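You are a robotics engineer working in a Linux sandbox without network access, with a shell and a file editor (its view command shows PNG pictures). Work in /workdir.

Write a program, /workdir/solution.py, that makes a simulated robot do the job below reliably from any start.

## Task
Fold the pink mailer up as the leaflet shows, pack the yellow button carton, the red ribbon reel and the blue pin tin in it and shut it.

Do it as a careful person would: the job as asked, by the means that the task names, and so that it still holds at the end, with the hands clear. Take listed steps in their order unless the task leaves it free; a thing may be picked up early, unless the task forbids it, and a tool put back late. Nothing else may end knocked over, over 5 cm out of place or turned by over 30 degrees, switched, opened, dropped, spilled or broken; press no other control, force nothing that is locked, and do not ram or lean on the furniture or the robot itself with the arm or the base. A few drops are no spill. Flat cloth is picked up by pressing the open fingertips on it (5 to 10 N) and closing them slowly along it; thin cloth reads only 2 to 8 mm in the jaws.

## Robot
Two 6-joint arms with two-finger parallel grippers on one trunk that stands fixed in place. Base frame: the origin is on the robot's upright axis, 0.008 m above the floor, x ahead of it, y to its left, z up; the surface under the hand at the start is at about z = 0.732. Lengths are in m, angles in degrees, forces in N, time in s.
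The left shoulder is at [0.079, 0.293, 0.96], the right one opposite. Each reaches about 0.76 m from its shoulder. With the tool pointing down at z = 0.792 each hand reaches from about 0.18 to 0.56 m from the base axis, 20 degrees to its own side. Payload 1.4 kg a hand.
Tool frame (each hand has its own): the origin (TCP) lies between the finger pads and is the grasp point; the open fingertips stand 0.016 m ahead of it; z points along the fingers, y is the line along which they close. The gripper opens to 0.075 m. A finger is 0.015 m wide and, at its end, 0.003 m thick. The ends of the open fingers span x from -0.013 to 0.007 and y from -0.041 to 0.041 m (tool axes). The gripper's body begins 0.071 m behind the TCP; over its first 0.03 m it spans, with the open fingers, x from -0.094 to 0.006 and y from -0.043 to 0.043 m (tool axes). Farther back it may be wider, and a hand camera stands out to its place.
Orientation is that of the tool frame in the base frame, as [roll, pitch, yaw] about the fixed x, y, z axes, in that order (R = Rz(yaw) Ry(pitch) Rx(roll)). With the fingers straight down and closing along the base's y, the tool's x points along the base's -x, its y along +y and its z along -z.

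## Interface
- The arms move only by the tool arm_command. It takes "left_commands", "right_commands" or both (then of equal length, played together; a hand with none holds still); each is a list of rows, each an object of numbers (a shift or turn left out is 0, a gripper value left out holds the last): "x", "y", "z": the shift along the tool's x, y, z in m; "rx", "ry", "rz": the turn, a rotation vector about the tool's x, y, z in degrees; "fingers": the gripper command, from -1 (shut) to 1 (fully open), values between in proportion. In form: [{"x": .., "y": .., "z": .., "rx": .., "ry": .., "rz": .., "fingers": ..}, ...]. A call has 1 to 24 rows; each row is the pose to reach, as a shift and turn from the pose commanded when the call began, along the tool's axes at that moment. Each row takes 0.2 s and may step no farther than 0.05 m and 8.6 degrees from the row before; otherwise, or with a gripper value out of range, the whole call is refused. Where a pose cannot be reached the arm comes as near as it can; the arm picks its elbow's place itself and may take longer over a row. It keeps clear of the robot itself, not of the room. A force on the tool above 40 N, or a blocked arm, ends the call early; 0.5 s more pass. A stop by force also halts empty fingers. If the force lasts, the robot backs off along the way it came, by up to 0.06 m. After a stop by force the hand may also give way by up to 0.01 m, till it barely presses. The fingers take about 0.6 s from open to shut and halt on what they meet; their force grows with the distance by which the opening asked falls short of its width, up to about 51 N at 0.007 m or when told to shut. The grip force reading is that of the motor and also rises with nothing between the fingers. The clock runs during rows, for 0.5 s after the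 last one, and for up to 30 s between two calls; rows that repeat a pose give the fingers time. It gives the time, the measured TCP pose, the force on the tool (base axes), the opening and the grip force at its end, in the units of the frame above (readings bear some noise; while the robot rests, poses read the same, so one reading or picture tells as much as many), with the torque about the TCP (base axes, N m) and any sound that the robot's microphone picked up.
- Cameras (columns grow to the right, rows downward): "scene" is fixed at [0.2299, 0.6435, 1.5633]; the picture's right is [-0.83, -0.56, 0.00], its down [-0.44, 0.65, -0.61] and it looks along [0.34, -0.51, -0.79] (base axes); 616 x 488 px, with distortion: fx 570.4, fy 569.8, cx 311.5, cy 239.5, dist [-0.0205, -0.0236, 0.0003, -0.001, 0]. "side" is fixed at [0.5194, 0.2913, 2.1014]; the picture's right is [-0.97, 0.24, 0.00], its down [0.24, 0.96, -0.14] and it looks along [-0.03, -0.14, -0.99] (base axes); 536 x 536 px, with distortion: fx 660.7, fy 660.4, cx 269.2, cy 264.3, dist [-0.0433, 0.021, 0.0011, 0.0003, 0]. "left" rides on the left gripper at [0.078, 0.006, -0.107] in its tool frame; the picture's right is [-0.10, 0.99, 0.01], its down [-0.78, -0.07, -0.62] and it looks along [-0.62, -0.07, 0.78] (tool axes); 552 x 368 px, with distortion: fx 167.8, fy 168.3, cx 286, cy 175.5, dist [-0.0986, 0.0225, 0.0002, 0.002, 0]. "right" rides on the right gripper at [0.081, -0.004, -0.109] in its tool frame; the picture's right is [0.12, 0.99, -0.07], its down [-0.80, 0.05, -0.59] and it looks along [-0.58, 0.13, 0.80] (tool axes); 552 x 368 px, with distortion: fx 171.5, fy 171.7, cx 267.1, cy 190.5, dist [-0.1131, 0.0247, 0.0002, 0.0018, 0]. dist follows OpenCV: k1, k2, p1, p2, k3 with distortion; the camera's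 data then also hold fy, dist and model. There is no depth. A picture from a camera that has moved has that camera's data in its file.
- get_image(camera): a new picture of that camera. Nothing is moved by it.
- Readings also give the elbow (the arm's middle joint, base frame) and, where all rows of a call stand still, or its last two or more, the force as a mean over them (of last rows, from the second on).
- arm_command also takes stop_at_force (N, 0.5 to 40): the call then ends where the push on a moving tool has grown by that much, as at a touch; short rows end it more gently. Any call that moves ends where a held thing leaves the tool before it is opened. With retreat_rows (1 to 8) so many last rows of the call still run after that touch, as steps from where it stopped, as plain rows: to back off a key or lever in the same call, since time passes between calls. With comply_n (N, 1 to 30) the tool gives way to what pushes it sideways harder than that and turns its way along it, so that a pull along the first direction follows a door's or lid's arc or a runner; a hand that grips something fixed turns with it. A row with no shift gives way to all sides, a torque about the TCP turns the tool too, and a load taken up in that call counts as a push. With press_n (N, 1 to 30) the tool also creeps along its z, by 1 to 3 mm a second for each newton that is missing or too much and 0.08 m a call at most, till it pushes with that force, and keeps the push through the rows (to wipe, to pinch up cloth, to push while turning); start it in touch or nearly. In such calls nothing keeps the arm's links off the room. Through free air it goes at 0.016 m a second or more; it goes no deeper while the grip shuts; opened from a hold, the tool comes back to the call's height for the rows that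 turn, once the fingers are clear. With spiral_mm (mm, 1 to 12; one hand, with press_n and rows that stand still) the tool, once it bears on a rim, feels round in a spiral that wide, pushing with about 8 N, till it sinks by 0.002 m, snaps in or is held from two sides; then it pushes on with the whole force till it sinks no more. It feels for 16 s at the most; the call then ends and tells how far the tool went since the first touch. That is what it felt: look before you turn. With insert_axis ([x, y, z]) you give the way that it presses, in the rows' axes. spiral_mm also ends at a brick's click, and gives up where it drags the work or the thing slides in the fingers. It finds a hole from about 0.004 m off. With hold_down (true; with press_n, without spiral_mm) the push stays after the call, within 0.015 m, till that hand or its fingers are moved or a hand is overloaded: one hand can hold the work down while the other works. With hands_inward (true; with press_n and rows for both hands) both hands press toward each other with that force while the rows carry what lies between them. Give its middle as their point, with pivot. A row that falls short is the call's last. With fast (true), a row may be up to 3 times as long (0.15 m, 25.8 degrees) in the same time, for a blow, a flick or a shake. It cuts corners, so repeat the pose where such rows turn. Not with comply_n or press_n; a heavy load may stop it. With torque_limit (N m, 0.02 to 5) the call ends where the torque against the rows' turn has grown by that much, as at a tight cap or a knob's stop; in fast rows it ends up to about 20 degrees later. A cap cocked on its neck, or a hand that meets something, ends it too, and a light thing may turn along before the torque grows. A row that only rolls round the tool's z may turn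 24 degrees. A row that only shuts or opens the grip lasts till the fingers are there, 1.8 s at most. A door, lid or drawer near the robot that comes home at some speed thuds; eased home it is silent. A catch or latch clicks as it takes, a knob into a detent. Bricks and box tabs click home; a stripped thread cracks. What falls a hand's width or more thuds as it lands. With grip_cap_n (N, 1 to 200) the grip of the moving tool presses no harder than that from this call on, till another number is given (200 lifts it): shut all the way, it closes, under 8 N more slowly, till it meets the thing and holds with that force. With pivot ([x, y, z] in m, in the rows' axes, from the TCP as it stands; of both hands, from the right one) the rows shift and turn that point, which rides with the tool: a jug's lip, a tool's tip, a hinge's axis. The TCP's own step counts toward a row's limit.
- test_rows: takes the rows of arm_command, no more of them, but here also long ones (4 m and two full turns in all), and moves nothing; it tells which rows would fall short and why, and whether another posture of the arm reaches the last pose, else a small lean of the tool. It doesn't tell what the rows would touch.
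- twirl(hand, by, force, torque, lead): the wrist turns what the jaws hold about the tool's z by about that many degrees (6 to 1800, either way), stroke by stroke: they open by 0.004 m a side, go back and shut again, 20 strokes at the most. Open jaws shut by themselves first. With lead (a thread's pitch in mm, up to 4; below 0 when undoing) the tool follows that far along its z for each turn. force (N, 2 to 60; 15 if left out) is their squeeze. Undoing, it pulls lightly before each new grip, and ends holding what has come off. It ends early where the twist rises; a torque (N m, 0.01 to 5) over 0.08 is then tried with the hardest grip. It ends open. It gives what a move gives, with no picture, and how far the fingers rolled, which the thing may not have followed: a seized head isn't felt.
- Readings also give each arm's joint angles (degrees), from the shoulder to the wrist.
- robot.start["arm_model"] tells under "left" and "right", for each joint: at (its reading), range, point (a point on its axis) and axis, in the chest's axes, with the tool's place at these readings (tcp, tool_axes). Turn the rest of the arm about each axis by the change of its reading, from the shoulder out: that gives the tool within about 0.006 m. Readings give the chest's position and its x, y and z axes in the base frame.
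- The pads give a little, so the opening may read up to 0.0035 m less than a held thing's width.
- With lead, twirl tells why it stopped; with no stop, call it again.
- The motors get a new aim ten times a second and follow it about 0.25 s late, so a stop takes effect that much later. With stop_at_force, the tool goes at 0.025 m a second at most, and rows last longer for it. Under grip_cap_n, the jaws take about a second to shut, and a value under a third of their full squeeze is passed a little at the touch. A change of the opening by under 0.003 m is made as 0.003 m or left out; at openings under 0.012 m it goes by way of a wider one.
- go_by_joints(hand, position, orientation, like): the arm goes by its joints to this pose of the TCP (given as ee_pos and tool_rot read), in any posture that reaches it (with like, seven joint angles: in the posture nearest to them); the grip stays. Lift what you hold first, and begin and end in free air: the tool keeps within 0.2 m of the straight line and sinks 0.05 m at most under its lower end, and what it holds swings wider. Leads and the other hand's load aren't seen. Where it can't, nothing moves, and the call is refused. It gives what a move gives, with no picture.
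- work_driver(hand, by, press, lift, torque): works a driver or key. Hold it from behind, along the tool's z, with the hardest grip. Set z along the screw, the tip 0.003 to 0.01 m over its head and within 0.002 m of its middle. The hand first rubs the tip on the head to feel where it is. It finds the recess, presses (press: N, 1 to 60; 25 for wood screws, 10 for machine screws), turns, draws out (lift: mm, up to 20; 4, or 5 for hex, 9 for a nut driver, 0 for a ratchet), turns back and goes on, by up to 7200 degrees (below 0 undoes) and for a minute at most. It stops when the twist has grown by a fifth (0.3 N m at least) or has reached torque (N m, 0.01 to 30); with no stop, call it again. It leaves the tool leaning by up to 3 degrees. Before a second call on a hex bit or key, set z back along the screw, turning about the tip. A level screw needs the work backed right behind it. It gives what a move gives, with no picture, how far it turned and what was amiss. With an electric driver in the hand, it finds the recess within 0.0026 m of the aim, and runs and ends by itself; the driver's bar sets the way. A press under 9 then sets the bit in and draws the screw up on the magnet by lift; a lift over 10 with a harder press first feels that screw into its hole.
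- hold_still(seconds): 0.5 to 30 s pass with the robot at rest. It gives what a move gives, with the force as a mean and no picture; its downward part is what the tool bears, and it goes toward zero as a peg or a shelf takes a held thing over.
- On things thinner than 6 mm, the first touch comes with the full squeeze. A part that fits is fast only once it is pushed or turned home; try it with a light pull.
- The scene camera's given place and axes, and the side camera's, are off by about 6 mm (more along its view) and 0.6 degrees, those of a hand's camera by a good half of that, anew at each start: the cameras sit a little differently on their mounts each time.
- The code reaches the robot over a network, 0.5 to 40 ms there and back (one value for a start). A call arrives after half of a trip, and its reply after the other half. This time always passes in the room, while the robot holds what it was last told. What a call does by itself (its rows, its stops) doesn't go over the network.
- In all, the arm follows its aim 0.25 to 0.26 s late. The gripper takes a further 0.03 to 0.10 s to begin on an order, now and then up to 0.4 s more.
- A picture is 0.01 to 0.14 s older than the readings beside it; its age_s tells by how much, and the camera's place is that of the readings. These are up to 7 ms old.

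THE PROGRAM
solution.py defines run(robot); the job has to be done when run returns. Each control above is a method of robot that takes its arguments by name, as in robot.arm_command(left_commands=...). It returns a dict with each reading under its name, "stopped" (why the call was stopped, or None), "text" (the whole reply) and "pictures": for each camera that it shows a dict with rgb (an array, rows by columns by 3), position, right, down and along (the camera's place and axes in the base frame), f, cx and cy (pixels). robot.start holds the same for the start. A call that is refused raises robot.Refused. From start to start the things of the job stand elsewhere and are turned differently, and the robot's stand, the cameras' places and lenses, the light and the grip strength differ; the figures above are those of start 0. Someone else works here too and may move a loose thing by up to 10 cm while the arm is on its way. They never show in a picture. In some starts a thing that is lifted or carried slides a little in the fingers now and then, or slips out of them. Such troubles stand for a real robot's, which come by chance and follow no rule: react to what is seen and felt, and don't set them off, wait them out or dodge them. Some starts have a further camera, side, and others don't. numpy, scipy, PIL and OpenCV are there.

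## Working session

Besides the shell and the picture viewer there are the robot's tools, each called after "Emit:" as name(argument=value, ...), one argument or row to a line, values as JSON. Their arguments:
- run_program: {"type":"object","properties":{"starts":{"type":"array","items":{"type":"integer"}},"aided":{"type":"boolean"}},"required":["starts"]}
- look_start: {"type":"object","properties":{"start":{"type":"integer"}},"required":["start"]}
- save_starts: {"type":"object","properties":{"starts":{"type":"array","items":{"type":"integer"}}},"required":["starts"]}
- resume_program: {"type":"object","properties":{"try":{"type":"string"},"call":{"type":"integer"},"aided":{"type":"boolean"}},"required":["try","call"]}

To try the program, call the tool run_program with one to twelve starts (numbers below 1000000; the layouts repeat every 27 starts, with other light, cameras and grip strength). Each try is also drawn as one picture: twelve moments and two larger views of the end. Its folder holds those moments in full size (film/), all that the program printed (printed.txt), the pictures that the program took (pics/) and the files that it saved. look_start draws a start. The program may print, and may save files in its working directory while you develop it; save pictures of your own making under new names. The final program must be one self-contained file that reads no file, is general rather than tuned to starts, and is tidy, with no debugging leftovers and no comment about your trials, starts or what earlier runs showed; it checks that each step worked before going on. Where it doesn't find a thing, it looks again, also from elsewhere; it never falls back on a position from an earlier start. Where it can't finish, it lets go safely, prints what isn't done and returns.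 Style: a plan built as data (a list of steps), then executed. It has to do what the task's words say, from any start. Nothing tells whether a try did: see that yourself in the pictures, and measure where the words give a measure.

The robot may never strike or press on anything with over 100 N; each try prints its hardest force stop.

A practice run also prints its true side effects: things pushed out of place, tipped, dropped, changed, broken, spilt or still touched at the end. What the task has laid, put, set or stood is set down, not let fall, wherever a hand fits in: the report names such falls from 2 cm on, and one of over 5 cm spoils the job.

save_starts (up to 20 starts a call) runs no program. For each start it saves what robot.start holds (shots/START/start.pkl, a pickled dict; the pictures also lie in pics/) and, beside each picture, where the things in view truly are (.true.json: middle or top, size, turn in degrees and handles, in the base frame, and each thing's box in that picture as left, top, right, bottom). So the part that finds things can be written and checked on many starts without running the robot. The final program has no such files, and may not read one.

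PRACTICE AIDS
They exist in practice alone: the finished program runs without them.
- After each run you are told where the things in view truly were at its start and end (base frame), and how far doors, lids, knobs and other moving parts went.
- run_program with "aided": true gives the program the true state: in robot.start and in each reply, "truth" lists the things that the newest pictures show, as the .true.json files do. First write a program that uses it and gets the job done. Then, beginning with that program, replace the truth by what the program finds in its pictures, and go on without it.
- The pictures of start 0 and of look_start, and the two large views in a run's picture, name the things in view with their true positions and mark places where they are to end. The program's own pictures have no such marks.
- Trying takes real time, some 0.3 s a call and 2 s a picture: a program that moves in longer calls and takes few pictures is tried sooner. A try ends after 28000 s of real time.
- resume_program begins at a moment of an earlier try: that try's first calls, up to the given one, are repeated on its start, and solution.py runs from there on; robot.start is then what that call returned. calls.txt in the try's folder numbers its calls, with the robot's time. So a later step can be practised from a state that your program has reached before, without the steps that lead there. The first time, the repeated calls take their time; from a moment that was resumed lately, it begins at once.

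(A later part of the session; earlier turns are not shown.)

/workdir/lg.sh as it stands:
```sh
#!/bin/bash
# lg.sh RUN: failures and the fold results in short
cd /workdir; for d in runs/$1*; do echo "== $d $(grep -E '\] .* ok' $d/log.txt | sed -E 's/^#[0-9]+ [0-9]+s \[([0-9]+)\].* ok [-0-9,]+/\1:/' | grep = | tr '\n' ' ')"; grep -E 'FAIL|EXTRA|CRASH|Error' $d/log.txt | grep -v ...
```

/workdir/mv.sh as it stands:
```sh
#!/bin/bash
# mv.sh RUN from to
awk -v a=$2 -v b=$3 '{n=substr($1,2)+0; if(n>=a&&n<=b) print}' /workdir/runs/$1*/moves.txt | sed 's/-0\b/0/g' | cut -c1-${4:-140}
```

```bash
cd /workdir && cat src/hooks.py; ./lg.sh 111 200
```

```text
"""development only: logging against the truth, saving, resuming"""
import pickle,glob,time,traceback,sys,copy
import z_plan as Zp
from z_plan import *
import f_job, e_hand
np.set_printoptions(precision=1,suppress=True,linewidth=220)
NAME={'front wall':'front','back wall':'back','tuck flap':'tuck'}
for w in HANDS: NAME.update({f'{w} outer wall':f'{w} outer',f'{w} wall top':f'{w} top',f'{w} inner wall':f'{w} inner',f'{w} lid wing':f'{w} wing'})
def short(k): p=k.split(); return k if len(p)==1 else p[0][0].upper()+(p[1][0]+p[2] if len(p)==3 else p[1])
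f0=lambda v,n=0:','.join(f'{x:.{n}f}' for x in v)
class Spy:
    def __init__(s,robot):
        s.r=robot; s.start=robot.start; s.Refused=getattr(robot,'Refused',KeyError); s.n=s.k=0; s.T={}; s.ang={}; s.told={}; s.off=None; s.note(robot.start)
    def note(s,o):
        if 'clock' in o: s.last=o
        for t in o.get('truth',[]):
            n=t['name'].replace('pink mailer ',''); s.T[n]=t
            if 'now' in t: s.ang[NAME.get(n,n)]=t['now']
    def __getattr__(s,k):
        if k.startswith('__'): raise AttributeError(k)
        def f(**kw):
            o=getattr(s.r,k)(**kw); s.n+=1
            if k=='test_rows':
                if 'short' in o['text']: log('SHORT',o['text'][:130])
                return o
            s.note(o)
            for p in o.get('pictures',{}).values(): p['n']=s.k; s.k+=1
            extra={k:v for k,v in o.items() if k not in s.start and 'allow a turn' not in k and 'mean force' not in k and k not in('stops so far','truth','taken')}
            if extra: log('EXTRA',extra)
            return o
        return f
SPY=None; JOB=None; OVERRIDE=False; SAVE=True
def log(*a): print(f"#{SPY.n} {SPY.last['clock']:.0f}s",*a,file=open('log.txt','a'))
def true_mailer():
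    t=SPY.T['pink mailer']; m=Mailer(np.array(t['centre'])*1000,t['yaw']+90).folded(SPY.ang)
    if SPY.off: m=replace(m,origin=to_own(m.origin),yaw=m.yaw+SPY.off[1].yaw-SPY.off[0].yaw)
    return m
def to_own(p): a,b=SPY.off; return b.origin+rot(Z,b.yaw-a.yaw)@(p-a.origin)
def changes():
    new={k:v for k,v in SPY.ang.items() if abs(v-SPY.told.get(k,0))>(1 if 'top' in k else 2.5)}; SPY.told.update(new); return ' '.join(f'{short(k)}={v:.0f}' for k,v in sorted(new.items()))
_look,_play,_fit,_attempt=Job.look,Job.play,f_job.fit,Zp.attempt
Q=[0]
def fit_(*a): r=_fit(*a); Q[0]=r[1]; return r
f_job.fit=fit_
def slim(v): return dict(picture={k:x for k,x in v.picture.items() if k!='rgb'},pose=v.pose,slack=v.slack,rods=v.rods,cast=v.cast)
def look(job,*scans,**kw):
    before=job.mailer; views=_look(job,*scans,**kw); m=job.mailer; t=None
    if SPY.T:
        if not SPY.off: SPY.off=(true_mailer(),before)
        t=true_mailer(); bad={k:t.folds[k] for k in m.folds if abs(m.folds[k]-t.folds[k])>6}; d=np.r_[(m.origin-t.origin)[:2],m.yaw-t.yaw]
        if bad or abs(d).max()>1.9 or Q[0]<.65: log(f'  look q{Q[0]:.2f}',f0(d,1),*[f'{short(k)} {m.folds[k]:.0f}/{v:.0f}' for k,v in bad.items()])
        if OVERRIDE and bad: job.mailer=job.frame=m.folded(bad)
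    if SAVE: pickle.dump(dict(n=SPY.n,views=[slim(v) for v in views],before=before,after=m,true=t,scans=scans,loose=set(job.loose),T=SPY.T,off=SPY.off),open('looks.pkl','ab'))
    return views
def play(job,tracks,grip=None):
    try: _play(job,tracks,grip)
    finally:
        out=[]
        for h in tracks:
            tip,_,pv,sp=h.true(h.angles); give=np.hstack([cross(sp,tip-pv),50*sp])/1000/STIFFNESS[:,None]; eff=np.linalg.lstsq(give,h.load+h.goal-h.angles,rcond=.02)[0][:3]@h.frame
            out.append(f"{h.side[0]} {f0((tip-job.frame.origin)@h.frame)} e{f0((tip-h.true(h.goal)[0])@h.frame)} f{f0(eff)} g{h.width:.0f}")
        fr=[f for f in traceback.extract_stack() if '/src/' in f.filename and f.filename.split('/')[-1][0] in 'ghij' and 'hooks' not in f.filename]
        c=''
        if SPY.off: t=true_mailer(); c='c'+f0(np.r_[(t.origin-job.frame.origin)@rot(Z,job.frame.yaw),t.yaw-job.frame.yaw])
        print(f"#{SPY.n}",f'{fr[-1].name}:{fr[-1].lineno}' if fr else '-',*out,c,changes(),file=open('moves.txt','a'))
def attempt(job,step):
    a0=dict(SPY.ang); r='?'
    try: r=_attempt(job,step); return r
    except Exception as e: r=repr(e)[:150]+str([f'{f.name}:{f.lineno}' for f in traceback.extract_tb(e.__traceback__) if 'hooks' not in f.filename][1:4]); raise
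    finally:
        m=job.mailer
        log(f'[{PLAN.index(step) if step in PLAN else ""}]',step.action.__name__,step.side or '',*[d for d in step.details if isinstance(d,str)],'FAIL '+r if r else 'ok',f0(np.r_[m.origin[:2],m.yaw]) if m else '',*[f'{short(k)}={v:.0f}' for k,v in SPY.ang.items() if abs(v-a0.get(k,0))>2.5])
Job.look,Job.play,Zp.attempt=look,play,attempt
import g_survey
_gfit,_cal=g_survey.fit,Arm.calibrate
def gfit(*a):
    r=_gfit(*a); v=a[1][-1]; print(f'fit q{r[1]:.2f}',f0(turn(v.axes@v.pose[0].T),1),f0(v.eye-v.pose[1]),file=open('cal.txt','a')); return r
def cal(s,sights): r=_cal(s,sights); print(f'  cal {r:.2f}',file=open('cal.txt','a')); return r
g_survey.fit,Arm.calibrate=gfit,cal
_table=Table.__init__
def table(s,blank,views): pickle.dump((blank,[slim(v) for v in views]),open('table.pkl','wb')); _table(s,blank,views)
Table.__init__=table
def save(job,i):
    r,job.robot=job.robot,None; pickle.dump(dict(job=job,i=i,clock=SPY.last['clock'],spy={k:getattr(SPY,k) for k in('n','T','ang','told','off')},holding={s:[k for k,v in vars(Zp).items() if v is h.holding][0] if h.holding else None for s,h in job.hands.items()}),open('states.pkl','ab')); job.robot=r
def pickles(f):
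    f=open(f,'rb')
    while True:
        try: yield pickle.load(f)
        except EOFError: return
def begin(robot,run=None):
    global SPY,JOB
    SPY=Spy(robot)
    if robot.start['clock']<1: JOB=Job(SPY); return JOB,0
    q=np.array(robot.start['left_joint angles'])[JOINTS]
    d=min((d for f in glob.glob(f'/workdir/runs/{run}*/states.pkl') for d in pickles(f)),key=lambda d:abs(d['clock']-robot.start['clock'])+10*abs(d['job'].hands['left'].readings-q).sum())
    JOB=d['job']; JOB.robot=SPY; SPY.__dict__.update(d['spy']); SPY.note(robot.start); log('resumed',d['i'],d['clock'],f0(JOB.hands['left'].readings-q,1))
    for s,k in d['holding'].items(): JOB.hands[s].holding=k and vars(Zp)[k]
    return JOB,d['i']
def main(robot,run=None,until=99,override=False,tries=None,plan=None):
    global OVERRIDE; OVERRIDE=override
    job,i=begin(robot,run); t=time.time()
    try:
        for i,step in list(enumerate(PLAN))[i:until] if plan is None else enumerate(plan,i):
            if tries: step.tries=min(step.tries,tries if step.tries<6 else 8)
            if Zp.carry_out(job,step,PLAN[:i]): log('GAVE UP'); break
            save(job,i+1)
    except Exception: log('CRASH',traceback.format_exc()[-700:])
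    log('end real %.0f cpu %.0f'%(time.time()-t,time.process_time())); return job
== runs/111_start18 2: front=19 3: front=81 4: front=89 5: back=30 7: front=78 back=84 Rbear=-4 Lbear=-4 8: back=74 Lbear=84 9: front=70 Lfear=87 10: Rbear=81 11: Rfear=87 back=69 12: front=90 13: Router=90 Rtop=80 back=88 Rinner=99 Rbear=90 14: Rtop=93 Rinner=86 16: Lfear=90 Louter=90 Ltop=81 Lbear=90 Linner=98 17: Ltop=93 Linner=87 24: Rwing=91 25: Lwing=89 26: tuck=58 27: lid=92 tuck=88 
#375 290s EXTRA {'the left forearm leant on something, up to 5 N': ''}
#899 626s EXTRA {'stopped in row 5 (right hand)': 'the held thing left the tool; the commanded pose is now the measured one'}
#903 628s [19] pack right FAIL ('the yellow button carton has slipped out of the fingers')['pack:218', 'carry:180'] 384,126,9
#1047 773s EXTRA {'stopped in row 5 (right hand)': 'the held thing left the tool; the commanded pose is now the measured one'}
#1051 776s [21] pack right FAIL ('the blue pin tin has slipped out of the fingers')['pack:218', 'carry:180'] 383,124,10
== runs/111_start19 2: front=19 3: front=83 4: front=89 5: back=30 7: front=79 back=84 Lbear=-14 8: back=74 Lbear=84 9: front=69 Lfear=86 10: Rbear=85 11: Rfear=87 12: front=90 13: Rinner=99 Rtop=80 Router=90 Rfear=90 Rbear=90 back=88 14: Rinner=86 Rtop=93 16: Lfear=90 Louter=90 Ltop=91 Linner=88 Lbear=90 17: Ltop=93 Linner=86 24: Rwing=89 25: Lwing=90 26: tuck=59 27: lid=91 tuck=88 
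== runs/111_start2 2: front=19 3: front=82 4: front=88 5: back=30 7: front=79 back=85 Lbear=-14 lid=8 8: back=74 Lbear=85 9: front=71 Lfear=87 10: Rbear=85 11: Rfear=86 12: front=88 13: Rfear=90 back=88 Router=90 Rtop=81 Rbear=90 lid=6 Rinner=98 14: Rtop=93 Rinner=86 16: Lfear=90 Louter=90 Ltop=87 Linner=92 Lbear=90 17: Ltop=92 Linner=87 
#1126 827s [24] fold_wing right FAIL the right wing crease stands at 11 degrees 386,166,9 lid=13
#1175 856s [24] fold_wing right FAIL the right wing crease stands at 3 degrees 385,166,8
#1226 887s [24] fold_wing right FAIL the right wing crease stands at 3 degrees 385,167,9
== runs/111_start28 2: front=24 3: front=83 4: front=90 5: back=30 7: back=85 front=80 Lbear=-20 Rbear=-8 8: back=74 Lbear=85 9: front=70 Lfear=86 10: Rbear=79 11: back=70 front=73 Rfear=85 12: front=88 13: back=88 Router=90 Rbear=90 Rfear=90 Rinner=94 Rtop=85 14: Rinner=86 Rtop=93 16: Louter=90 Lbear=90 Ltop=86 Lfear=90 Linner=94 17: Ltop=94 Linner=86 24: Rwing=90 25: Lwing=92 26: tuck=58 27: lid=92 tuck=88 
#171 127s [2] lift_front left FAIL the front crease stands at 6 degrees 379,166,11 front=7
== runs/111_start33 2: front=12 3: front=83 4: front=88 5: back=29 7: front=81 back=88 Lbear=-13 Rbear=-13 8: back=78 Lbear=85 9: front=70 Lfear=87 10: Rbear=86 11: front=73 Rfear=88 12: front=89 13: Router=90 back=88 Rtop=87 Rinner=92 Rbear=90 14: Rtop=93 Rinner=86 16: Lfear=90 Louter=90 Ltop=83 Linner=96 Lbear=90 17: Ltop=93 Linner=86 24: Rwing=91 25: Lwing=89 26: tuck=60 27: lid=92 tuck=88 
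#909 640s [19] pack right FAIL the yellow button carton had to be moved first 427,56,3
#951 677s EXTRA {'stopped in row 4 (right hand)': 'the held thing left the tool; the commanded pose is now the measured one'}
#957 686s [19] pack right FAIL ('the yellow button carton has slipped out of the fingers')['pack:218', 'carry:180'] 427,56,3
#1009 735s [19] pack right FAIL the yellow button carton had to be moved first 428,57,4
#1035 755s [19] pack right FAIL the yellow button carton had to be moved first 435,61,4
#1063 774s [19] pack right FAIL the yellow button carton had to be moved first 435,62,4
#1091 793s [19] pack right FAIL the yellow button carton had to be moved first 440,67,4
== runs/111_start35 2: front=19 
#145 113s [1] slide_blank  FAIL the blank did not slide all the way 368,213,12
#217 155s [3] fold_front right FAIL OutOfReach("right hand would fall short: row 4, 5, 6 (row 4: the arm would meet the robot's body; short by 0.008 m and 0.0 degrees; another posture of['fold_front:8
#252 174s [3] fold_front right FAIL OutOfReach("right hand would fall short: row 3, 4, 5, 6 (row 3: the arm would meet the robot's body; short by 0.005 m and 0.0 degrees; another posture['fold_front:8
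#287 194s [3] fold_front right FAIL OutOfReach("right hand would fall short: row 3, 4, 5, 6 (row 3: the arm would meet the robot's body; short by 0.006 m and 0.0 degrees; another posture['fold_front:8
== runs/111_start38 2: front=19 3: front=80 4: front=90 5: back=30 7: front=78 back=84 Lbear=-14 8: back=74 Lbear=85 9: front=70 Lfear=86 10: Rbear=85 11: Rfear=87 12: front=90 13: Router=90 Rinner=92 Rfear=90 Rtop=87 Rbear=90 back=88 14: Rinner=87 Rtop=93 16: Louter=90 Lfear=90 Linner=90 Ltop=89 Lbear=90 17: Linner=86 Ltop=93 24: Rwing=91 25: Lwing=89 26: tuck=58 27: lid=92 tuck=88 
#1194 870s EXTRA {'stopped in row 1 (right hand)': 'the held thing left the tool; the commanded pose is now the measured one'}
#1196 872s EXTRA {'stopped in row 1 (right hand)': 'the held thing left the tool; the commanded pose is now the measured one'}
#1208 877s [27] shut_lid right FAIL ('caught')['shut_lid:86', 'lower_lid:75', 'follow:183'] 383,23,1 tuck=49
== runs/111_start41 2: front=23 3: front=83 4: front=90 5: back=30 7: front=79 Rbear=-3 back=84 Lbear=-16 8: back=74 Lbear=84 9: front=72 Lfear=86 10: Rbear=88 11: Rfear=87 back=72 12: front=89 13: Rinner=93 Rtop=86 Router=90 back=88 14: Rinner=86 Rtop=93 16: Lfear=90 Louter=90 Ltop=88 Lbear=90 Linner=91 17: Ltop=93 Linner=86 24: Rwing=93 25: Lwing=90 26: tuck=58 27: lid=90 tuck=89 
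#145 107s [1] slide_blank  FAIL the blank did not slide all the way 359,190,19
#197 133s [2] lift_front left FAIL the front crease stands at 4 degrees 366,176,25 front=5
== runs/111_start42 2: front=19 3: front=83 Rfear=-4 Lfear=-4 4: front=90 5: back=30 7: front=78 back=83 Lbear=-13 8: back=74 Lbear=85 9: front=71 Lfear=86 10: Rbear=86 11: Rfear=87 12: front=91 13: Rinner=99 Rtop=81 Router=90 back=88 Rbear=90 14: Rinner=86 Rtop=93 16: Lfear=90 Louter=90 Ltop=87 Linner=92 Lbear=90 17: Ltop=93 19: Linner=86 24: Rwing=94 25: Lwing=92 26: tuck=60 27: lid=92 tuck=88 
#381 290s EXTRA {'the left forearm leant on something, up to 18 N': '', 'stopped in row 2 (left hand)': 'the arm was blocked (forearm on something outside); the commanded pose is now the measured one'
#381 290s [8] fold_ear left back FAIL ('stopped in row 2 (left hand): the arm was blocked (forearm on something outside); the commanded pose is now the measured one')['fold_ear:155', 'follow:179', 'go
#425 316s EXTRA {'the left forearm leant on something, up to 5 N': ''}
== runs/111_start48 2: front=11 3: front=82 4: front=89 5: back=28 7: front=82 back=86 Lbear=-21 Rbear=-8 8: back=76 Lbear=85 
#442 330s [9] fold_ear left front FAIL the left front ear crease stands at 0 degrees 418,76,-4 front=75 Lfear=87
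#462 342s [3] fold_front right FAIL ('the mailer is not in sight')['hold:24', 'check:100', 'look:93'] 420,76,-4 back=71
#494 362s [3] fold_front right FAIL ('the mailer is not in sight')['hold:39', 'check:100', 'look:93'] 394,59,-13 back=32 Rbear=-3
#526 380s [3] fold_front right FAIL ('the mailer is not in sight')['hold:39', 'check:100', 'look:93'] 391,57,-12 back=37 Lbear=84
== runs/111_start5 2: front=20 3: front=81 4: front=89 5: back=30 7: front=79 back=84 Lbear=-14 8: back=74 Lbear=86 9: front=72 Lfear=85 10: Rbear=78 11: Rfear=89 back=72 12: front=90 13: Router=90 Rtop=81 back=88 Rinner=98 Rbear=90 14: Rtop=92 Rinner=87 16: Lfear=90 Louter=90 Ltop=84 Linner=96 Lbear=90 17: Ltop=93 19: Linner=86 24: Rwing=88 25: Lwing=93 26: tuck=58 27: lid=92 tuck=88 
== runs/111_start52 2: front=19 3: front=82 4: front=89 5: back=30 7: front=80 back=83 8: back=72 Lbear=85 9: front=72 Lfear=87 10: back=75 Rbear=85 11: Rfear=88 12: front=90 13: Router=90 Rtop=88 back=88 Rinner=92 Rbear=90 14: Rtop=93 Rinner=86 16: Lfear=90 Louter=90 Ltop=88 Lbear=90 Linner=92 17: Ltop=92 Linner=87 
#865 634s EXTRA {'the right forearm leant on something, up to 14 N': '', 'stopped in row 11 (right hand)': 'the arm was blocked (forearm on something outside); the commanded pose is now the measured o
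#869 644s [19] pack right FAIL ('stopped in row 11 (right hand): the arm was blocked (forearm on something outside); the commanded pose is now the measured one')['pack:214', 'carry:178', 'go:137'] 320
#894 665s [18] make_room left FAIL OutOfReach("right hand would fall short: row 1, 2, 3, 4, 5, 6 (row 1: the arm would meet the robot's body; short by 0.009 m and 1.0 degrees; no clear ['hold:31', 'go
#912 680s EXTRA {'right hand out of reach, approached as far as the arm can': "row 12 (row 12: the arm would meet the robot's body; short by 0.006 m and 1.0 degrees)"}
#912 680s [18] make_room left FAIL ('a hand was held up on its way')['hold:29', 'swing:161', 'play:56'] 276,183,-53
#924 684s [18] make_room left FAIL OutOfReach("right hand would fall short: row 4 (row 4: the arm would meet the robot's body; short by 0.025 m and 3.0 degrees; no clear posture reaches['hold:29', 'sw
23:51
```

```bash
cd /workdir && cat src/d_vision.py
```

```text
from c_mailer import *


# ---------------------------------------------------------------- seeing the mailer

def ramp(value, low, high):
    return np.clip((value - low) / (high - low), 0, 1)


def pinkness(colour):
    red, blue = colour[..., 0], colour[..., 1]
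    return ramp(red, .07, .15) * ramp(red, .85, .7) * ramp(blue, -.22, -.12)


def greyness(colour):
    return ramp(abs(colour[..., :2]).max(-1), .16, .1)


class View:
    """One picture, with the camera's pose and the rods of the arms that may be in its way.

    Colours are kept as log red/green, log blue/green and a little of the log brightness.
    slack is how far the pose may be off (degrees, millimetres).
    """

    def __init__(self, picture, pose, slack, rods, cast=0):
        self.picture, self.pose, self.slack, self.rods, self.cast = picture, pose, slack, rods, cast
        self.axes, self.eye = pose
        red, green, blue = cv2.split(np.log(
            cv2.GaussianBlur(np.float32(picture['rgb']), (0, 0), .6) + 8))
        self.colour = np.float32(np.dstack([red - green, blue - green, .35 * red]) - cast)

    def project(self, points):
        lens = self.picture
        k1, k2, p1, p2, k3 = lens.get('dist', [0] * 5)
        x, y, depth = np.moveaxis((points - self.eye) @ self.axes, -1, 0)
        x, y = x / np.maximum(depth, 1), y / np.maximum(depth, 1)
        r = np.minimum(x * x + y * y, 9)
        gain = 1 + r * (k1 + r * (k2 + r * k3))
        column = lens['f'] * (x * gain + 2 * p1 * x * y + p2 * (r + 2 * x * x))
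        row = lens.get('fy', lens['f']) * (y * gain + p1 * (r + 2 * y * y) + 2 * p2 * x * y)
        sound = (depth > 10) & (r < 9) & (1 + r * (3 * k1 + 5 * k2 * r) > .2)
        return np.where(sound[..., None], np.stack([column, row], -1) + (lens['cx'], lens['cy']), -999)

    def shows(self, pixels):
        return ((pixels > 4) & (pixels < np.array(self.colour.shape[1::-1]) - 5)).all(-1)

    def sample(self, pixels):
        if not pixels.size:
            return np.zeros(pixels.shape[:-1] + (3,))
        return cv2.remap(self.colour, np.float32(pixels), None, cv2.INTER_LINEAR,
                         borderMode=cv2.BORDER_REPLICATE)

    def colours(self, points):
        """The colour toward each point, and whether the point is in plain sight."""
        pixels = self.project(points)
        return self.sample(pixels[None])[0], self.shows(pixels) & ~self.hidden(points)

    def hidden(self, points):
        """Which points lie behind an arm, or close beside it."""
        start, end, radius = self.rods[:, :3], self.rods[:, 3:6], self.rods[:, 6] + 6
        rays = (points - self.eye)[:, None]
        along = unit(rays)
        offset, span = start - self.eye, end - start
        flat = span - dot(span, along)[..., None] * along
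        nearest = offset + np.clip(-dot(offset, flat) / (dot(flat, flat) + 1e-9), 0, 1)[..., None] * span
        depth = np.clip(dot(nearest, along), 0, norm(rays, axis=-1))
        return (norm(nearest - depth[..., None] * along, axis=-1) < radius).any(1)


class Edges:
    """The points on the mailer's edges that a view should show."""

    def __init__(self, view, mailer, among=slice(None)):
        panel, flat, cut = BLANK.panel[among], BLANK.point[among], BLANK.cut[among]
        turns, shifts = (part[panel] for part in mailer.frames())
        point, out = dot(turns, flat[:, None]) + shifts, dot(turns, BLANK.normal[among, None])
        face, ray = turns[..., 2], unit(point - view.eye)
        lift = -HALF_CARD * np.sign(dot(face, ray)) * np.where(cut & (dot(out, ray) < 0), .4, 1)
        flat, point = flat + lift[:, None] * Z, point + lift[:, None] * face
        across = unit(cross(ray, cross(face, out)))
        across *= np.sign(dot(across, out))[:, None]
        pixel = view.project(point)
        tangent = view.project(point + cross(face, out)) - pixel
        normal = unit(tangent[:, ::-1] * (1, -1))
        scale = dot(view.project(point + across) - pixel, normal)
        normal, scale = normal * np.sign(scale)[:, None], abs(scale) + 1e-6
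        beside = mailer.first_hit(view.eye, point + 1.5 * across)
        behind = mailer.first_hit(view.eye, point + across * (2 + 3 / scale)[:, None])
        keep = view.shows(pixel) & (mailer.first_hit(view.eye, point - 2 * out) == panel)
        crease = abs(dot(mailer.frames()[0][behind, :, 2], face)) < .85
        keep &= (abs(dot(face, ray)) > .12) & np.where(behind < 0, (beside < 0) | (beside == panel), cut | crease)
        keep[keep] = ~view.hidden(point[keep])
        self.view, self.panel, self.flat, self.pixel = view, panel[keep], flat[keep], pixel[keep]
        self.normal, self.scale, self.outline = normal[keep], scale[keep], behind[keep] < 0
        self.weight = np.minimum(norm(tangent[keep], axis=1), 1)

    def search(self, reach):
        """Where the picture has each edge, within so many pixels, and how clearly (0 to 1)."""
        steps = np.arange(-2 * reach - 6, 2 * reach + 7) / 2
        colour = self.view.sample(self.pixel[:, None] + steps[:, None] * self.normal[:, None])
        pink, steps = pinkness(colour), steps[5:-5]
        change = norm(colour[:, 6:-4] - colour[:, 4:-6], axis=-1)
        score = change * pink[:, 1:-9] * (1 - self.outline[:, None] * pink[:, 10:])
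        best = 1 + (score * (1 - .5 * (steps / (reach + 1)) ** 2))[:, 1:-1].argmax(1)
        rows = np.arange(len(best))
        before, at, after = (change[rows, best + k] for k in (-1, 0, 1))
        fine = np.clip((after - before) / np.maximum(2 * at - before - after, 1e-6), -2, 2) / 4
        return steps[best] + fine, ramp(score[rows, best], .015, .06)


def fit(mailer, views, slack, reaches):
    """Lays the model's edges on those in the views, and moves the cameras within their slack.

    slack: how far x, y, yaw and each fold may be off. Gives the mailer, the share of its outline
    that is borne out, and how firmly the pictures fix the last camera's pose.
    """
    slack = np.r_[slack, np.repeat([view.slack for view in views], 3)]
    moved = np.zeros(len(slack))
    for view in views:
        view.axes, view.eye = view.pose
    for reach in reaches:
        found = []
        for view in views:
            edges = Edges(view, mailer)
            pixels = int(np.ceil(max(2, reach * np.median(np.r_[edges.scale, .5]))))
            offset, clear = edges.search(pixels)
            weight = clear * edges.weight * np.where(edges.outline, 1, .4 * (reach <= 4))
            found.append((edges, edges.pixel + offset[:, None] * edges.normal, clear, weight, pixels))
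        for _ in range(2):
            firm, pull, borne, whole = np.zeros((len(slack),) * 2), np.zeros(len(slack)), 0, 20
            for i, (edges, seen, clear, weight, pixels) in enumerate(found):
                miss, slope = edge_slopes(mailer, edges, seen)
                rows = np.zeros((len(miss), len(slack)))
                own = slope.shape[1] - 6
                rows[:, np.r_[:own, own + 6 * i:own + 6 * i + 6]] = slope
                weight = .5 * weight / (1 + (miss / (.4 + pixels / 5)) ** 2)
                firm, pull = firm + rows.T * weight @ rows, pull + rows.T @ (weight * miss)
                borne += (edges.weight * edges.outline) @ ((abs(miss) < 2) & (clear > .3))
                whole += edges.weight @ edges.outline
            step = np.linalg.solve(firm * np.outer(slack, slack) + np.eye(len(slack)), pull * slack - moved)
            moved, step = moved + step, step * slack
            folds = {name: angle + more for (name, angle), more in zip(mailer.folds.items(), step[3:])}
            mailer = Mailer(mailer.origin + (*step[:2], 0), mailer.yaw + step[2], folds)
            for view, change in zip(views, step[own:].reshape(-1, 6)):
                view.axes, view.eye = rotation(change[:3]) @ view.axes, view.eye + change[3:]
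    return mailer, borne / whole, firm[-6:, -6:]


def edge_slopes(mailer, edges, seen):
    """How far each edge is from where it is seen, and how it moves with the mailer and the camera."""
    view, (turns, shifts) = edges.view, mailer.frames()
    point = mailer.place(edges.panel, edges.flat)
    pixel = view.project(point)
    slope = np.stack([dot(view.project(point + .1 * e) - pixel, edges.normal) * 10 for e in (X, Y, Z)], 1)
    slope *= view.shows(pixel)[:, None]

    def about(pivot):
        return np.radians(cross(point - pivot, slope))

    folds = [about(turns[i] @ pivot + shifts[i]) @ turns[i] @ axis * BLANK.carries[i, edges.panel]
             for i, (_, pivot, axis) in enumerate(BLANK.creases, 1)]
    return dot(seen - pixel, edges.normal), np.column_stack(
        [slope[:, :2], about(mailer.origin)[:, 2], *folds, -about(view.eye), -slope])


def angles_to_try(fold):
    """For a fold that is in doubt, and for those that go with it."""
    side, _, kind = fold.rpartition(' ')
    if kind == 'outer':
        return {fold: (0, 25, 50, 90), f'{side} top': (0, 45, 90), f'{side} inner': (0, 65, 90)}
    return {fold: {'ear': range(0, 100, 7), 'wing': (0, 15, 30, 45, 60, 90), 'lid': range(-16, 93, 4),
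                   'tuck': range(0, 91, 10)}.get(kind, range(0, 100, 3))}


def scan_fold(mailer, views, fold):
    """The mailer with that fold at another angle, if the views clearly bear that out better."""
    angles = angles_to_try(fold)
    trials = [mailer] + [mailer.folded(dict(zip(angles, trial))) for trial in product(*angles.values())]
    moving = BLANK.carries[[BLANK.names.index(name) for name in angles]].any(0)[BLANK.panel]
    swept = np.vstack([trial.place(BLANK.panel[moving][::4], BLANK.point[moving][::4]) for trial in trials])
    scores = sum(support(view, trials, swept) for view in views)
    return trials[scores.argmax()] if scores.max() > scores[0] + 40 else mailer


def support(view, trials, swept):
    """How well each trial's pink area and inner edges agree with the view, around some points."""
    rays = swept - view.eye
    ahead = unit(rays.mean(0))
    plane = np.linalg.svd(ahead[None])[2][1:]
    flat = rays @ plane.T / np.maximum(rays @ ahead, 30)[:, None]
    cell = max(1.2 / view.picture['f'], np.sqrt(np.ptp(flat, axis=0).prod() / 5000))
    grid = np.stack(np.meshgrid(*(np.arange(c.min(), c.max() + 3 * cell, cell) - cell for c in flat.T)), -1)
    points = (view.eye + norm(rays.mean(0)) * (ahead + grid @ plane)).reshape(-1, 3)
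    colour, plain = (part.reshape(grid.shape[:2] + part.shape[1:]) for part in view.colours(points))
    pink, square = pinkness(colour), np.ones((3, 3))
    unprinted = cv2.morphologyEx(colour @ (-.6, 0, 1), cv2.MORPH_CLOSE, square, iterations=2)
    step = cv2.morphologyEx(unprinted, cv2.MORPH_GRADIENT, square)
    other = (1 - pink) * (1 - greyness(colour))
    area = plain * (pink - other - .2 * (1 - pink))
    edge = plain * cv2.erode(1 - other, square) * 2 * (ramp(step, .02, .07) - .4)
    drawn = np.float32([trial.first_hit(view.eye, points).reshape(pink.shape) for trial in trials])
    area *= cv2.dilate(drawn.min(0), square, iterations=2) < 0
    return np.array([area[panels >= 0].sum() + edge[cv2.morphologyEx(panels, cv2.MORPH_GRADIENT, square) > 0].sum()
                     for panels in drawn])


def scan_place(mailer, views, reach, swing):
    """The mailer shifted and turned to where it covers the most pink."""
    panel = BLANK.panel[::7]
    shape = replace(mailer, origin=0 * Z, yaw=0).place(panel, (BLANK.point - 5 * BLANK.normal)[::7])
    steps = np.arange(-reach, reach + 1, 12)
    origins = mailer.origin + np.array(list(product(steps, steps, [0])))
    best = []
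    for yaw in mailer.yaw + np.arange(-swing, swing + 1, 6):
        points = origins[:, None] + shape @ rot(Z, yaw).T
        score = 0
        for view in views:
            pixels = view.project(points)
            colour = view.sample(pixels)
            cover = np.maximum(pinkness(colour), .6 * greyness(colour))
            score = score + np.where(view.shows(pixels), cover, .6).sum(1)
        best.append((score.max(), yaw, origins[score.argmax()]))
    _, yaw, origin = max(best, key=lambda trial: trial[0])
    return replace(mailer, origin=origin, yaw=yaw)
```

```bash
cd /workdir && ./mv.sh 111_start2/ 1060 1126 2>/dev/null || awk '{n=substr($1,2)+0; if(n>=1060&&n<=1126) print}' runs/111_start2/moves.txt; grep -n 'fold_wing' runs/111_start5/moves.txt | head -24 | cut -c1-120
```

```text
375:#1041 fold_wing:23 r 83,163,135 e-1,-1,0 f0,0,-0 g0 c0,-1,0,-0 
376:#1043 fold_wing:24 r 80,117,114 e-4,-2,-1 f0,1,1 g0 c0,-1,0,-0 
377:#1045 fold_wing:25 r 66,119,121 e2,-0,6 f0,-0,-2 g0 c0,-1,0,-0 
378:#1047 fold_wing:25 r 42,118,115 e-5,-1,0 f-2,-1,-1 g0 c0,-1,1,-0 lid=10 Rwing=14
379:#1049 fold_wing:25 r 34,117,115 e-2,1,-0 f-1,-2,-1 g0 c-1,-2,1,-0 Rwing=21
380:#1051 fold_wing:25 r 29,113,114 e0,1,-1 f-1,-3,-1 g0 c-1,-2,1,-0 Rwing=34
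381:#1053 fold_wing:25 r 20,104,114 e-1,-1,-1 f-0,-2,-1 g0 c-1,-2,1,-0 Rwing=56
382:#1055 fold_wing:25 r 17,96,115 e-1,-2,0 f0,-2,-1 g0 c-1,-2,0,-0 lid=4 Rwing=74
383:#1057 fold_wing:25 r 18,86,116 e-1,-2,1 f1,-2,-1 g0 c-1,-2,0,-0 lid=2 Rwing=89
384:#1059 fold_wing:25 r 22,78,113 e-1,-0,-2 f2,-2,-1 g0 c-1,-2,0,-0 Rwing=101
385:#1061 fold_wing:26 r 28,71,114 e1,2,-1 f2,-3,-1 g0 c-1,-1,0,-0 lid=-1 Rwing=112
386:#1063 fold_wing:26 r 39,61,118 e5,0,3 f2,-1,-1 g0 c-1,-1,0,-0 Rwing=130
387:#1065 fold_wing:26 r 40,60,119 e6,-0,4 f3,-1,-1 g0 c-1,-1,0,-0 
388:#1067 fold_wing:26 r 37,60,118 e3,-0,3 f4,-1,-2 g0 c-1,-1,0,-0 Rwing=127
389:#1069 fold_wing:26 r 38,58,108 e-3,3,-7 f0,-2,-0 g0 c-1,-1,0,-0 Rwing=132
390:#1071 fold_wing:26 r 41,56,113 e-0,2,-2 f5,-2,-0 g0 c-1,-1,0,-0 Rwing=136
391:#1073 fold_wing:26 r 46,50,115 e-2,-0,0 f8,-2,-1 g0 c0,-1,0,-0 lid=-5 Rwing=148
392:#1076 fold_wing:28 r 19,152,126 e1,1,1 f-0,-0,-0 g0 c0,-1,0,-0 Rwing=88
393:#1078 fold_wing:29 r -2,189,131 e-2,-1,1 f0,1,-1 g0 c0,-1,0,-0 lid=-2
402:#1112 fold_wing:23 l 84,164,134 e-0,-0,-1 f0,0,0 g0 c-1,1,0,-0 
403:#1114 fold_wing:24 l 80,118,115 e-4,-1,0 f1,1,0 g0 c-1,1,0,-0 
404:#1116 fold_wing:25 l 62,117,115 e-2,-2,-0 f1,1,0 g0 c-1,1,0,-0 
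405:#1118 fold_wing:25 l 42,118,116 e-5,-1,1 f-2,0,0 g0 c-1,1,1,-0 Lwing=10 lid=8
406:#1120 fold_wing:25 l 36,116,116 e-1,-1,1 f-1,-0,-1 g0 c-1,1,2,-0 Lwing=15
```

```bash
cd /workdir && sed -i 's#/workdir/runs/$1\*/moves.txt#$(ls -d /workdir/runs/$1 2>/dev/null || ls -d /workdir/runs/$1*)/moves.txt#' mv.sh && ./mv.sh 111_start2 1040 1180; tail -12 runs/111_start2/log.txt | cut -c1-200; ls runs/111_start2 runs/111_start2/film
```

```text
#1041 pack:215 r -15,-5,23 e-3,4,-8 f0,0,2 g44 c-2,-1,0,0 
#1043 pack:215 r -12,-9,24 e1,1,0 f0,0,2 g44 c-2,-1,0,0 
#1045 pack:216 r -10,-13,20 e2,-3,15 f1,-1,-2 g44 c-2,-1,0,0 
#1047 pack:221 r -8,-12,22 e4,-2,17 f1,-1,-3 g54 c-2,-1,0,0 
#1049 pack:222 r -21,-11,104 e2,-1,3 f0,0,-1 g20 c-2,-1,0,0 
#1051 pack:223 r -13,-49,112 e2,-4,2 f0,-1,0 g0 c-2,-1,0,0 
#1057 pack:225 r 1,189,131 e1,-1,1 f0,1,0 g0 c-2,-1,0,-1 
#1067 hold:29 l -67,72,107 e-2,0,0 f0,1,0 g49 c-2,-1,0,0 
#1073 hold:31 l -69,40,29 e-4,2,-1 f1,-2,-1 g49 c-1,-1,0,0 
#1075 hold:32 l -59,39,30 e0,1,0 f0,-1,-1 g2 c0,-1,0,0 
#1077 hold:35 l -60,41,28 e-1,3,-2 f0,-1,-12 g2 c0,-1,0,0 
#1079 hold:35 l -60,41,28 e-1,3,-2 f0,0,-12 g2 c0,-1,0,0 
#1085 fold_wing:23 r 85,163,135 e1,-1,0 f1,0,-1 g0 c0,-2,0,0 
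#1087 fold_wing:24 r 84,115,119 e0,-4,4 f1,0,-1 g0 c0,-2,0,0 
#1089 fold_wing:25 r 67,118,117 e3,-1,2 f0,0,-1 g0 c0,-2,0,0 
#1091 fold_wing:25 r 40,118,113 e-6,0,-2 f-2,0,0 g0 c0,-2,1,0 back=91 lid=13 Rwing=9
#1093 fold_wing:25 r 35,117,113 e-2,1,-2 f-1,-2,0 g0 c0,-2,1,0 Rwing=12
#1095 fold_wing:25 r 30,114,116 e1,1,1 f-1,-3,0 g0 c0,-2,1,0 lid=18 Rwing=15
#1097 fold_wing:25 r 26,105,120 e5,-1,5 f-2,-2,-1 g0 c0,-2,1,0 lid=22
#1099 fold_wing:25 r 24,97,122 e6,0,7 f-2,-3,-1 g0 c0,-2,1,0 lid=25 Rwing=10
#1101 fold_wing:25 r 21,96,119 e3,-2,4 f-3,-2,-1 g0 c0,-2,1,0 lid=28
#1103 fold_wing:25 r 17,89,118 e-2,0,3 f0,-3,-3 g0 c0,-2,1,0 lid=33 Rwing=6
#1105 fold_wing:25 r 24,75,117 e1,-4,2 f0,-1,-2 g0 c0,-2,1,0 
#1107 fold_wing:26 r 27,71,114 e0,1,-1 f1,-2,-2 g0 c0,-2,0,0 Rwing=10
#1109 fold_wing:26 r 39,63,117 e5,3,2 f-1,-2,-2 g0 c0,-2,0,0 lid=30
#1111 fold_wing:26 r 41,63,117 e7,2,2 f1,-2,-2 g0 c0,-2,0,0 
#1113 fold_wing:26 r 37,62,116 e3,2,1 f0,-2,-2 g0 c-1,-2,0,0 
#1115 fold_wing:26 r 40,56,114 e-1,1,-1 f-5,-1,-2 g0 c-1,-2,0,0 
#1117 fold_wing:26 r 50,53,115 e1,3,0 f-4,-1,-3 g0 c0,-1,0,0 
#1120 fold_wing:28 r 19,153,122 e0,1,-3 f0,0,1 g0 c-1,-2,0,0 lid=13 Rwing=2
#1122 fold_wing:29 r -1,189,130 e-1,-1,0 f0,0,0 g0 c-1,-2,0,0 
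#1132 fold_wing:23 r 85,164,135 e1,0,0 f0,0,0 g0 c1,-2,0,1 
#1134 fold_wing:24 r 86,116,122 e2,-3,7 f0,0,-1 g0 c1,-2,0,1 
#1136 fold_wing:25 r 65,120,114 e1,1,-1 f0,0,0 g0 c1,-2,0,1 
#1138 fold_wing:25 r 39,116,115 e-8,-3,0 f-1,0,0 g0 c1,-2,0,1 lid=19 Rwing=6
#1140 fold_wing:25 r 40,116,114 e-7,-3,-1 f0,0,0 g0 c1,-2,0,1 
#1142 fold_wing:25 r 37,116,117 e1,-1,2 f0,-1,-1 g0 c1,-2,0,1 
#1144 fold_wing:25 r 29,114,117 e1,1,2 f0,-2,-1 g0 c1,-2,0,1 lid=24 Rwing=9
#1146 fold_wing:25 r 24,107,118 e4,1,3 f0,-3,-1 g0 c1,-2,0,1 lid=27
#1148 fold_wing:25 r 23,97,121 e5,-1,6 f0,-3,-2 g0 c1,-2,0,1 
#1150 fold_wing:25 r 23,86,121 e3,-2,6 f0,-3,-2 g0 c1,-2,0,1 lid=31 Rwing=4
#1152 fold_wing:25 r 28,82,117 e5,3,2 f0,-4,-2 g0 c1,-2,0,1 
#1154 fold_wing:26 r 33,69,118 e6,0,3 f0,-2,-2 g0 c1,-2,0,1 Rwing=10
#1156 fold_wing:26 r 32,69,117 e5,-1,2 f-1,-1,-1 g0 c1,-2,0,1 
#1158 fold_wing:26 r 30,69,115 e3,0,0 f-2,-1,-1 g0 c1,-2,0,1 
#1160 fold_wing:26 r 37,62,117 e3,2,2 f-1,-2,-1 g0 c1,-2,0,1 
#1162 fold_wing:26 r 37,62,116 e3,1,1 f0,-2,-1 g0 c1,-2,0,1 
#1164 fold_wing:26 r 43,56,115 e2,2,0 f-1,-1,-2 g0 c1,-2,0,1 
#1166 fold_wing:26 r 50,53,113 e1,3,-2 f0,-2,-2 g0 c1,-2,0,1 
#1169 fold_wing:28 r 20,154,123 e1,2,-2 f0,-1,1 g0 c1,-2,0,1 lid=13 Rwing=2
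#1171 fold_wing:29 r -1,189,130 e-1,-1,0 f0,0,0 g0 c1,-2,0,1 
#1083 799s   look q0.87 -0.3,1.8,-0.1 Rinner 65/87
#1126 827s   look q0.68 -0.2,1.4,-0.3 Rinner 65/87 Rwing 11/2
#1126 827s [24] fold_wing right FAIL the right wing crease stands at 11 degrees 386,166,9 lid=13
#1130 827s   look q0.89 -0.8,1.7,-0.8 Rinner 65/87
#1175 856s   look q0.90 -0.8,1.9,-0.6 Rinner 65/87
#1175 856s [24] fold_wing right FAIL the right wing crease stands at 3 degrees 385,166,8
#1179 856s   look q0.89 -0.8,2.0,-0.7 Rinner 65/87
#1226 887s   look q0.90 -1.1,1.9,-0.6 Rinner 65/87
#1226 887s [24] fold_wing right FAIL the right wing crease stands at 3 degrees 385,167,9
#1230 887s   look q0.89 -1.1,2.1,-0.7 Rinner 65/87
#1230 887s GAVE UP
#1230 887s end real 1948 cpu 118
runs/111_start2:
cal.txt
calls.txt
film
film.png
log.txt
looks.pkl
moves.txt
pics
printed.txt
solution.py
states.pkl
table.pkl

runs/111_start2/film:
00_0s.png
01_121s.png
02_213s.png
03_365s.png
04_517s.png
05_598s.png
06_634s.png
07_682s.png
08_769s.png
09_827s.png
10_857s.png
11_888s.png
```

```bash
cd /workdir && ./mv.sh 111_start35 120 220; grep -v look runs/111_start35/log.txt | cut -c1-130 | head; grep '\[1\]' runs/1{09,10,11}_*/log.txt | cut -c1-120
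```

```text
#125 slide_blank:166 l -1,134,34 e-1,-1,-1 f0,0,1 g0 c0,0,0,0 
#127 slide_blank:166 r 0,136,35 e0,1,0 f0,0,0 g0 c0,0,0,0 
#133 both:161 l -2,134,0 e-2,-1,0 f0,1,0 g0 r 1,137,1 e1,2,1 f0,0,-1 g0 c0,0,0,0 
#135 both:161 l -1,134,-3 e-1,-1,-3 f0,0,-5 g0 r 0,137,1 e0,2,1 f0,0,-8 g0 c0,0,0,0 
#137 slide_blank:179 l 0,136,-1 e0,1,-1 f-3,0,-6 g0 r -4,137,1 e-4,2,1 f4,0,-9 g0 c1,3,0,-16 
#139 both:161 l -1,137,0 e-1,2,0 f0,0,0 g0 r -3,136,3 e-3,1,3 f2,0,-2 g0 c1,3,0,-16 
#141 both:161 l 0,135,40 e0,0,0 f0,1,0 g0 r 2,137,41 e2,2,1 f0,0,0 g0 c1,3,0,-16 
#151 slide_blank:166 l 1,136,36 e1,1,1 f0,0,0 g0 c0,0,0,0 
#153 slide_blank:166 r 0,138,33 e0,3,-2 f0,0,1 g0 c0,0,0,0 
#159 both:161 l -2,136,0 e-2,1,0 f0,0,0 g0 r -1,137,2 e-1,2,2 f0,0,-1 g0 c0,0,0,0 
#161 both:161 l 0,136,-2 e0,1,-2 f0,0,-5 g0 r -2,137,0 e-2,2,0 f0,0,-7 g0 c0,0,0,0 
#163 slide_blank:179 l 11,137,-3 e11,2,-3 f2,1,-5 g0 r 3,138,1 e3,3,1 f-3,-1,-7 g0 c3,-1,0,3 
#165 both:161 l 10,137,-2 e10,2,-2 f-1,0,2 g0 r 4,138,3 e4,3,3 f0,0,-1 g0 c3,-1,0,3 
#167 both:161 l 1,136,40 e1,1,0 f0,0,0 g0 r 5,136,42 e5,1,2 f0,0,0 g0 c3,-1,0,3 
#173 - r 0,191,131 e0,1,1 f0,0,0 g0 c0,0,0,-1 
#175 lift_front:62 l -91,-50,44 e-1,0,-1 f0,0,1 g74 c0,0,0,-1 
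#181 lift_front:64 l -91,-49,19 e-2,1,0 f0,0,-1 g74 c0,0,0,-1 
#183 lift_front:65 l -89,-51,6 e0,0,1 f0,0,-1 g74 c0,0,0,-1 
#185 lift_front:65 l -88,-51,0 e1,-1,2 f-1,-1,-3 g74 c0,0,0,-1 
#187 lift_front:67 l -95,-50,-5 e-5,0,-2 f-1,1,-24 g73 c0,0,0,-1 
#189 lift_front:68 l -94,-51,-4 e-9,-1,-2 f0,1,-25 g62 c-1,0,0,-1 
#191 lift_front:69 l -83,-50,17 e-6,0,-5 f-1,2,-16 g59 c-1,0,0,-1 front=42
#194 lift_front:73 l -92,-49,60 e-3,1,0 f0,-1,0 g75 c-1,0,0,-1 front=19
#200 hold:23 l 30,55,59 e0,0,0 f0,0,0 g33 c0,0,0,0 
#206 hold:25 l 28,23,13 e-2,0,0 f0,0,1 g0 c0,0,0,0 
#208 hold:26 l 28,17,-6 e-2,2,-7 f0,0,-17 g0 c0,0,0,0 
#210 hold:26 l 28,17,-5 e-2,2,-6 f0,0,-17 g0 c0,0,0,0 
#216 fold_front:87 r -99,26,61 e-1,1,0 f0,0,0 g66 c0,0,0,0 
#217 fold_front:88 r -99,26,61 e-1,1,0 f0,0,0 g66 c0,0,0,0 
#219 - r -97,25,63 e2,-1,1 f0,0,0 g66 c0,0,0,0 
#123 93s [0] calibrate  ok 354,216,-22
#145 113s [1] slide_blank  FAIL the blank did not slide all the way 368,213,12
#171 125s [1] slide_blank  ok 364,216,4
#198 144s [2] lift_front left ok 364,216,4 front=19
#217 155s SHORT right hand would fall short: row 4, 5, 6 (row 4: the arm would meet the robot's body; short by 0.008 m and 0.0 deg
#217 155s [3] fold_front right FAIL OutOfReach("right hand would fall short: row 4, 5, 6 (row 4: the arm would meet the robot's bo
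#252 174s SHORT right hand would fall short: row 3, 4, 5, 6 (row 3: the arm would meet the robot's body; short by 0.005 m and 0.0 
#252 174s [3] fold_front right FAIL OutOfReach("right hand would fall short: row 3, 4, 5, 6 (row 3: the arm would meet the robot's
#287 194s SHORT right hand would fall short: row 3, 4, 5, 6 (row 3: the arm would meet the robot's body; short by 0.006 m and 0.0 
#287 194s [3] fold_front right FAIL OutOfReach("right hand would fall short: row 3, 4, 5, 6 (row 3: the arm would meet the robot's
runs/109_start13/log.txt:#99 112s [1] slide_blank  FAIL the blank did not slide all the way 378,205,5
runs/109_start13/log.txt:#114 122s [1] slide_blank  ok 382,199,7
runs/109_start14/log.txt:#99 111s [1] slide_blank  FAIL the blank did not slide all the way 355,179,20
runs/109_start14/log.txt:#114 122s [1] slide_blank  ok 364,173,24
runs/109_start15/log.txt:#99 109s [1] slide_blank  ok 372,193,18
runs/109_start18/log.txt:#99 111s [1] slide_blank  ok 413,206,3
runs/109_start19/log.txt:#99 113s [1] slide_blank  ok 388,210,4
runs/109_start2/log.txt:#99 112s [1] slide_blank  ok 410,223,9
runs/109_start21/log.txt:#99 112s [1] slide_blank  ok 470,82,4
runs/109_start23/log.txt:#99 111s [1] slide_blank  ok 466,206,8
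runs/109_start26/log.txt:#99 114s [1] slide_blank  ok 446,70,-4
runs/109_start5/log.txt:#99 113s [1] slide_blank  ok 383,172,5
runs/109_start8/log.txt:#99 111s [1] slide_blank  FAIL the blank did not slide all the way 373,216,5
runs/109_start8/log.txt:#114 123s [1] slide_blank  ok 372,212,16
runs/109_start9/log.txt:#99 112s [1] slide_blank  ok 398,157,3
runs/111_start18/log.txt:#145 109s [1] slide_blank  ok 413,206,3
runs/111_start19/log.txt:#145 113s [1] slide_blank  ok 386,210,4
runs/111_start2/log.txt:#145 110s [1] slide_blank  ok 410,222,9
runs/111_start28/log.txt:#145 110s [1] slide_blank  ok 377,166,11
runs/111_start33/log.txt:#145 114s [1] slide_blank  ok 471,205,7
runs/111_start35/log.txt:#145 113s [1] slide_blank  FAIL the blank did not slide all the way 368,213,12
runs/111_start35/log.txt:#171 125s [1] slide_blank  ok 364,216,4
runs/111_start38/log.txt:#145 108s [1] slide_blank  ok 368,103,-1
runs/111_start41/log.txt:#145 107s [1] slide_blank  FAIL the blank did not slide all the way 359,190,19
runs/111_start41/log.txt:#171 118s [1] slide_blank  ok 366,175,25
runs/111_start42/log.txt:#145 110s [1] slide_blank  ok 373,184,19
runs/111_start48/log.txt:#145 107s [1] slide_blank  ok 468,78,3
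runs/111_start5/log.txt:#145 113s [1] slide_blank  ok 384,172,5
runs/111_start52/log.txt:#145 113s [1] slide_blank  ok 408,104,1grep: runs/110_*/log.txt: No such file or directory
```

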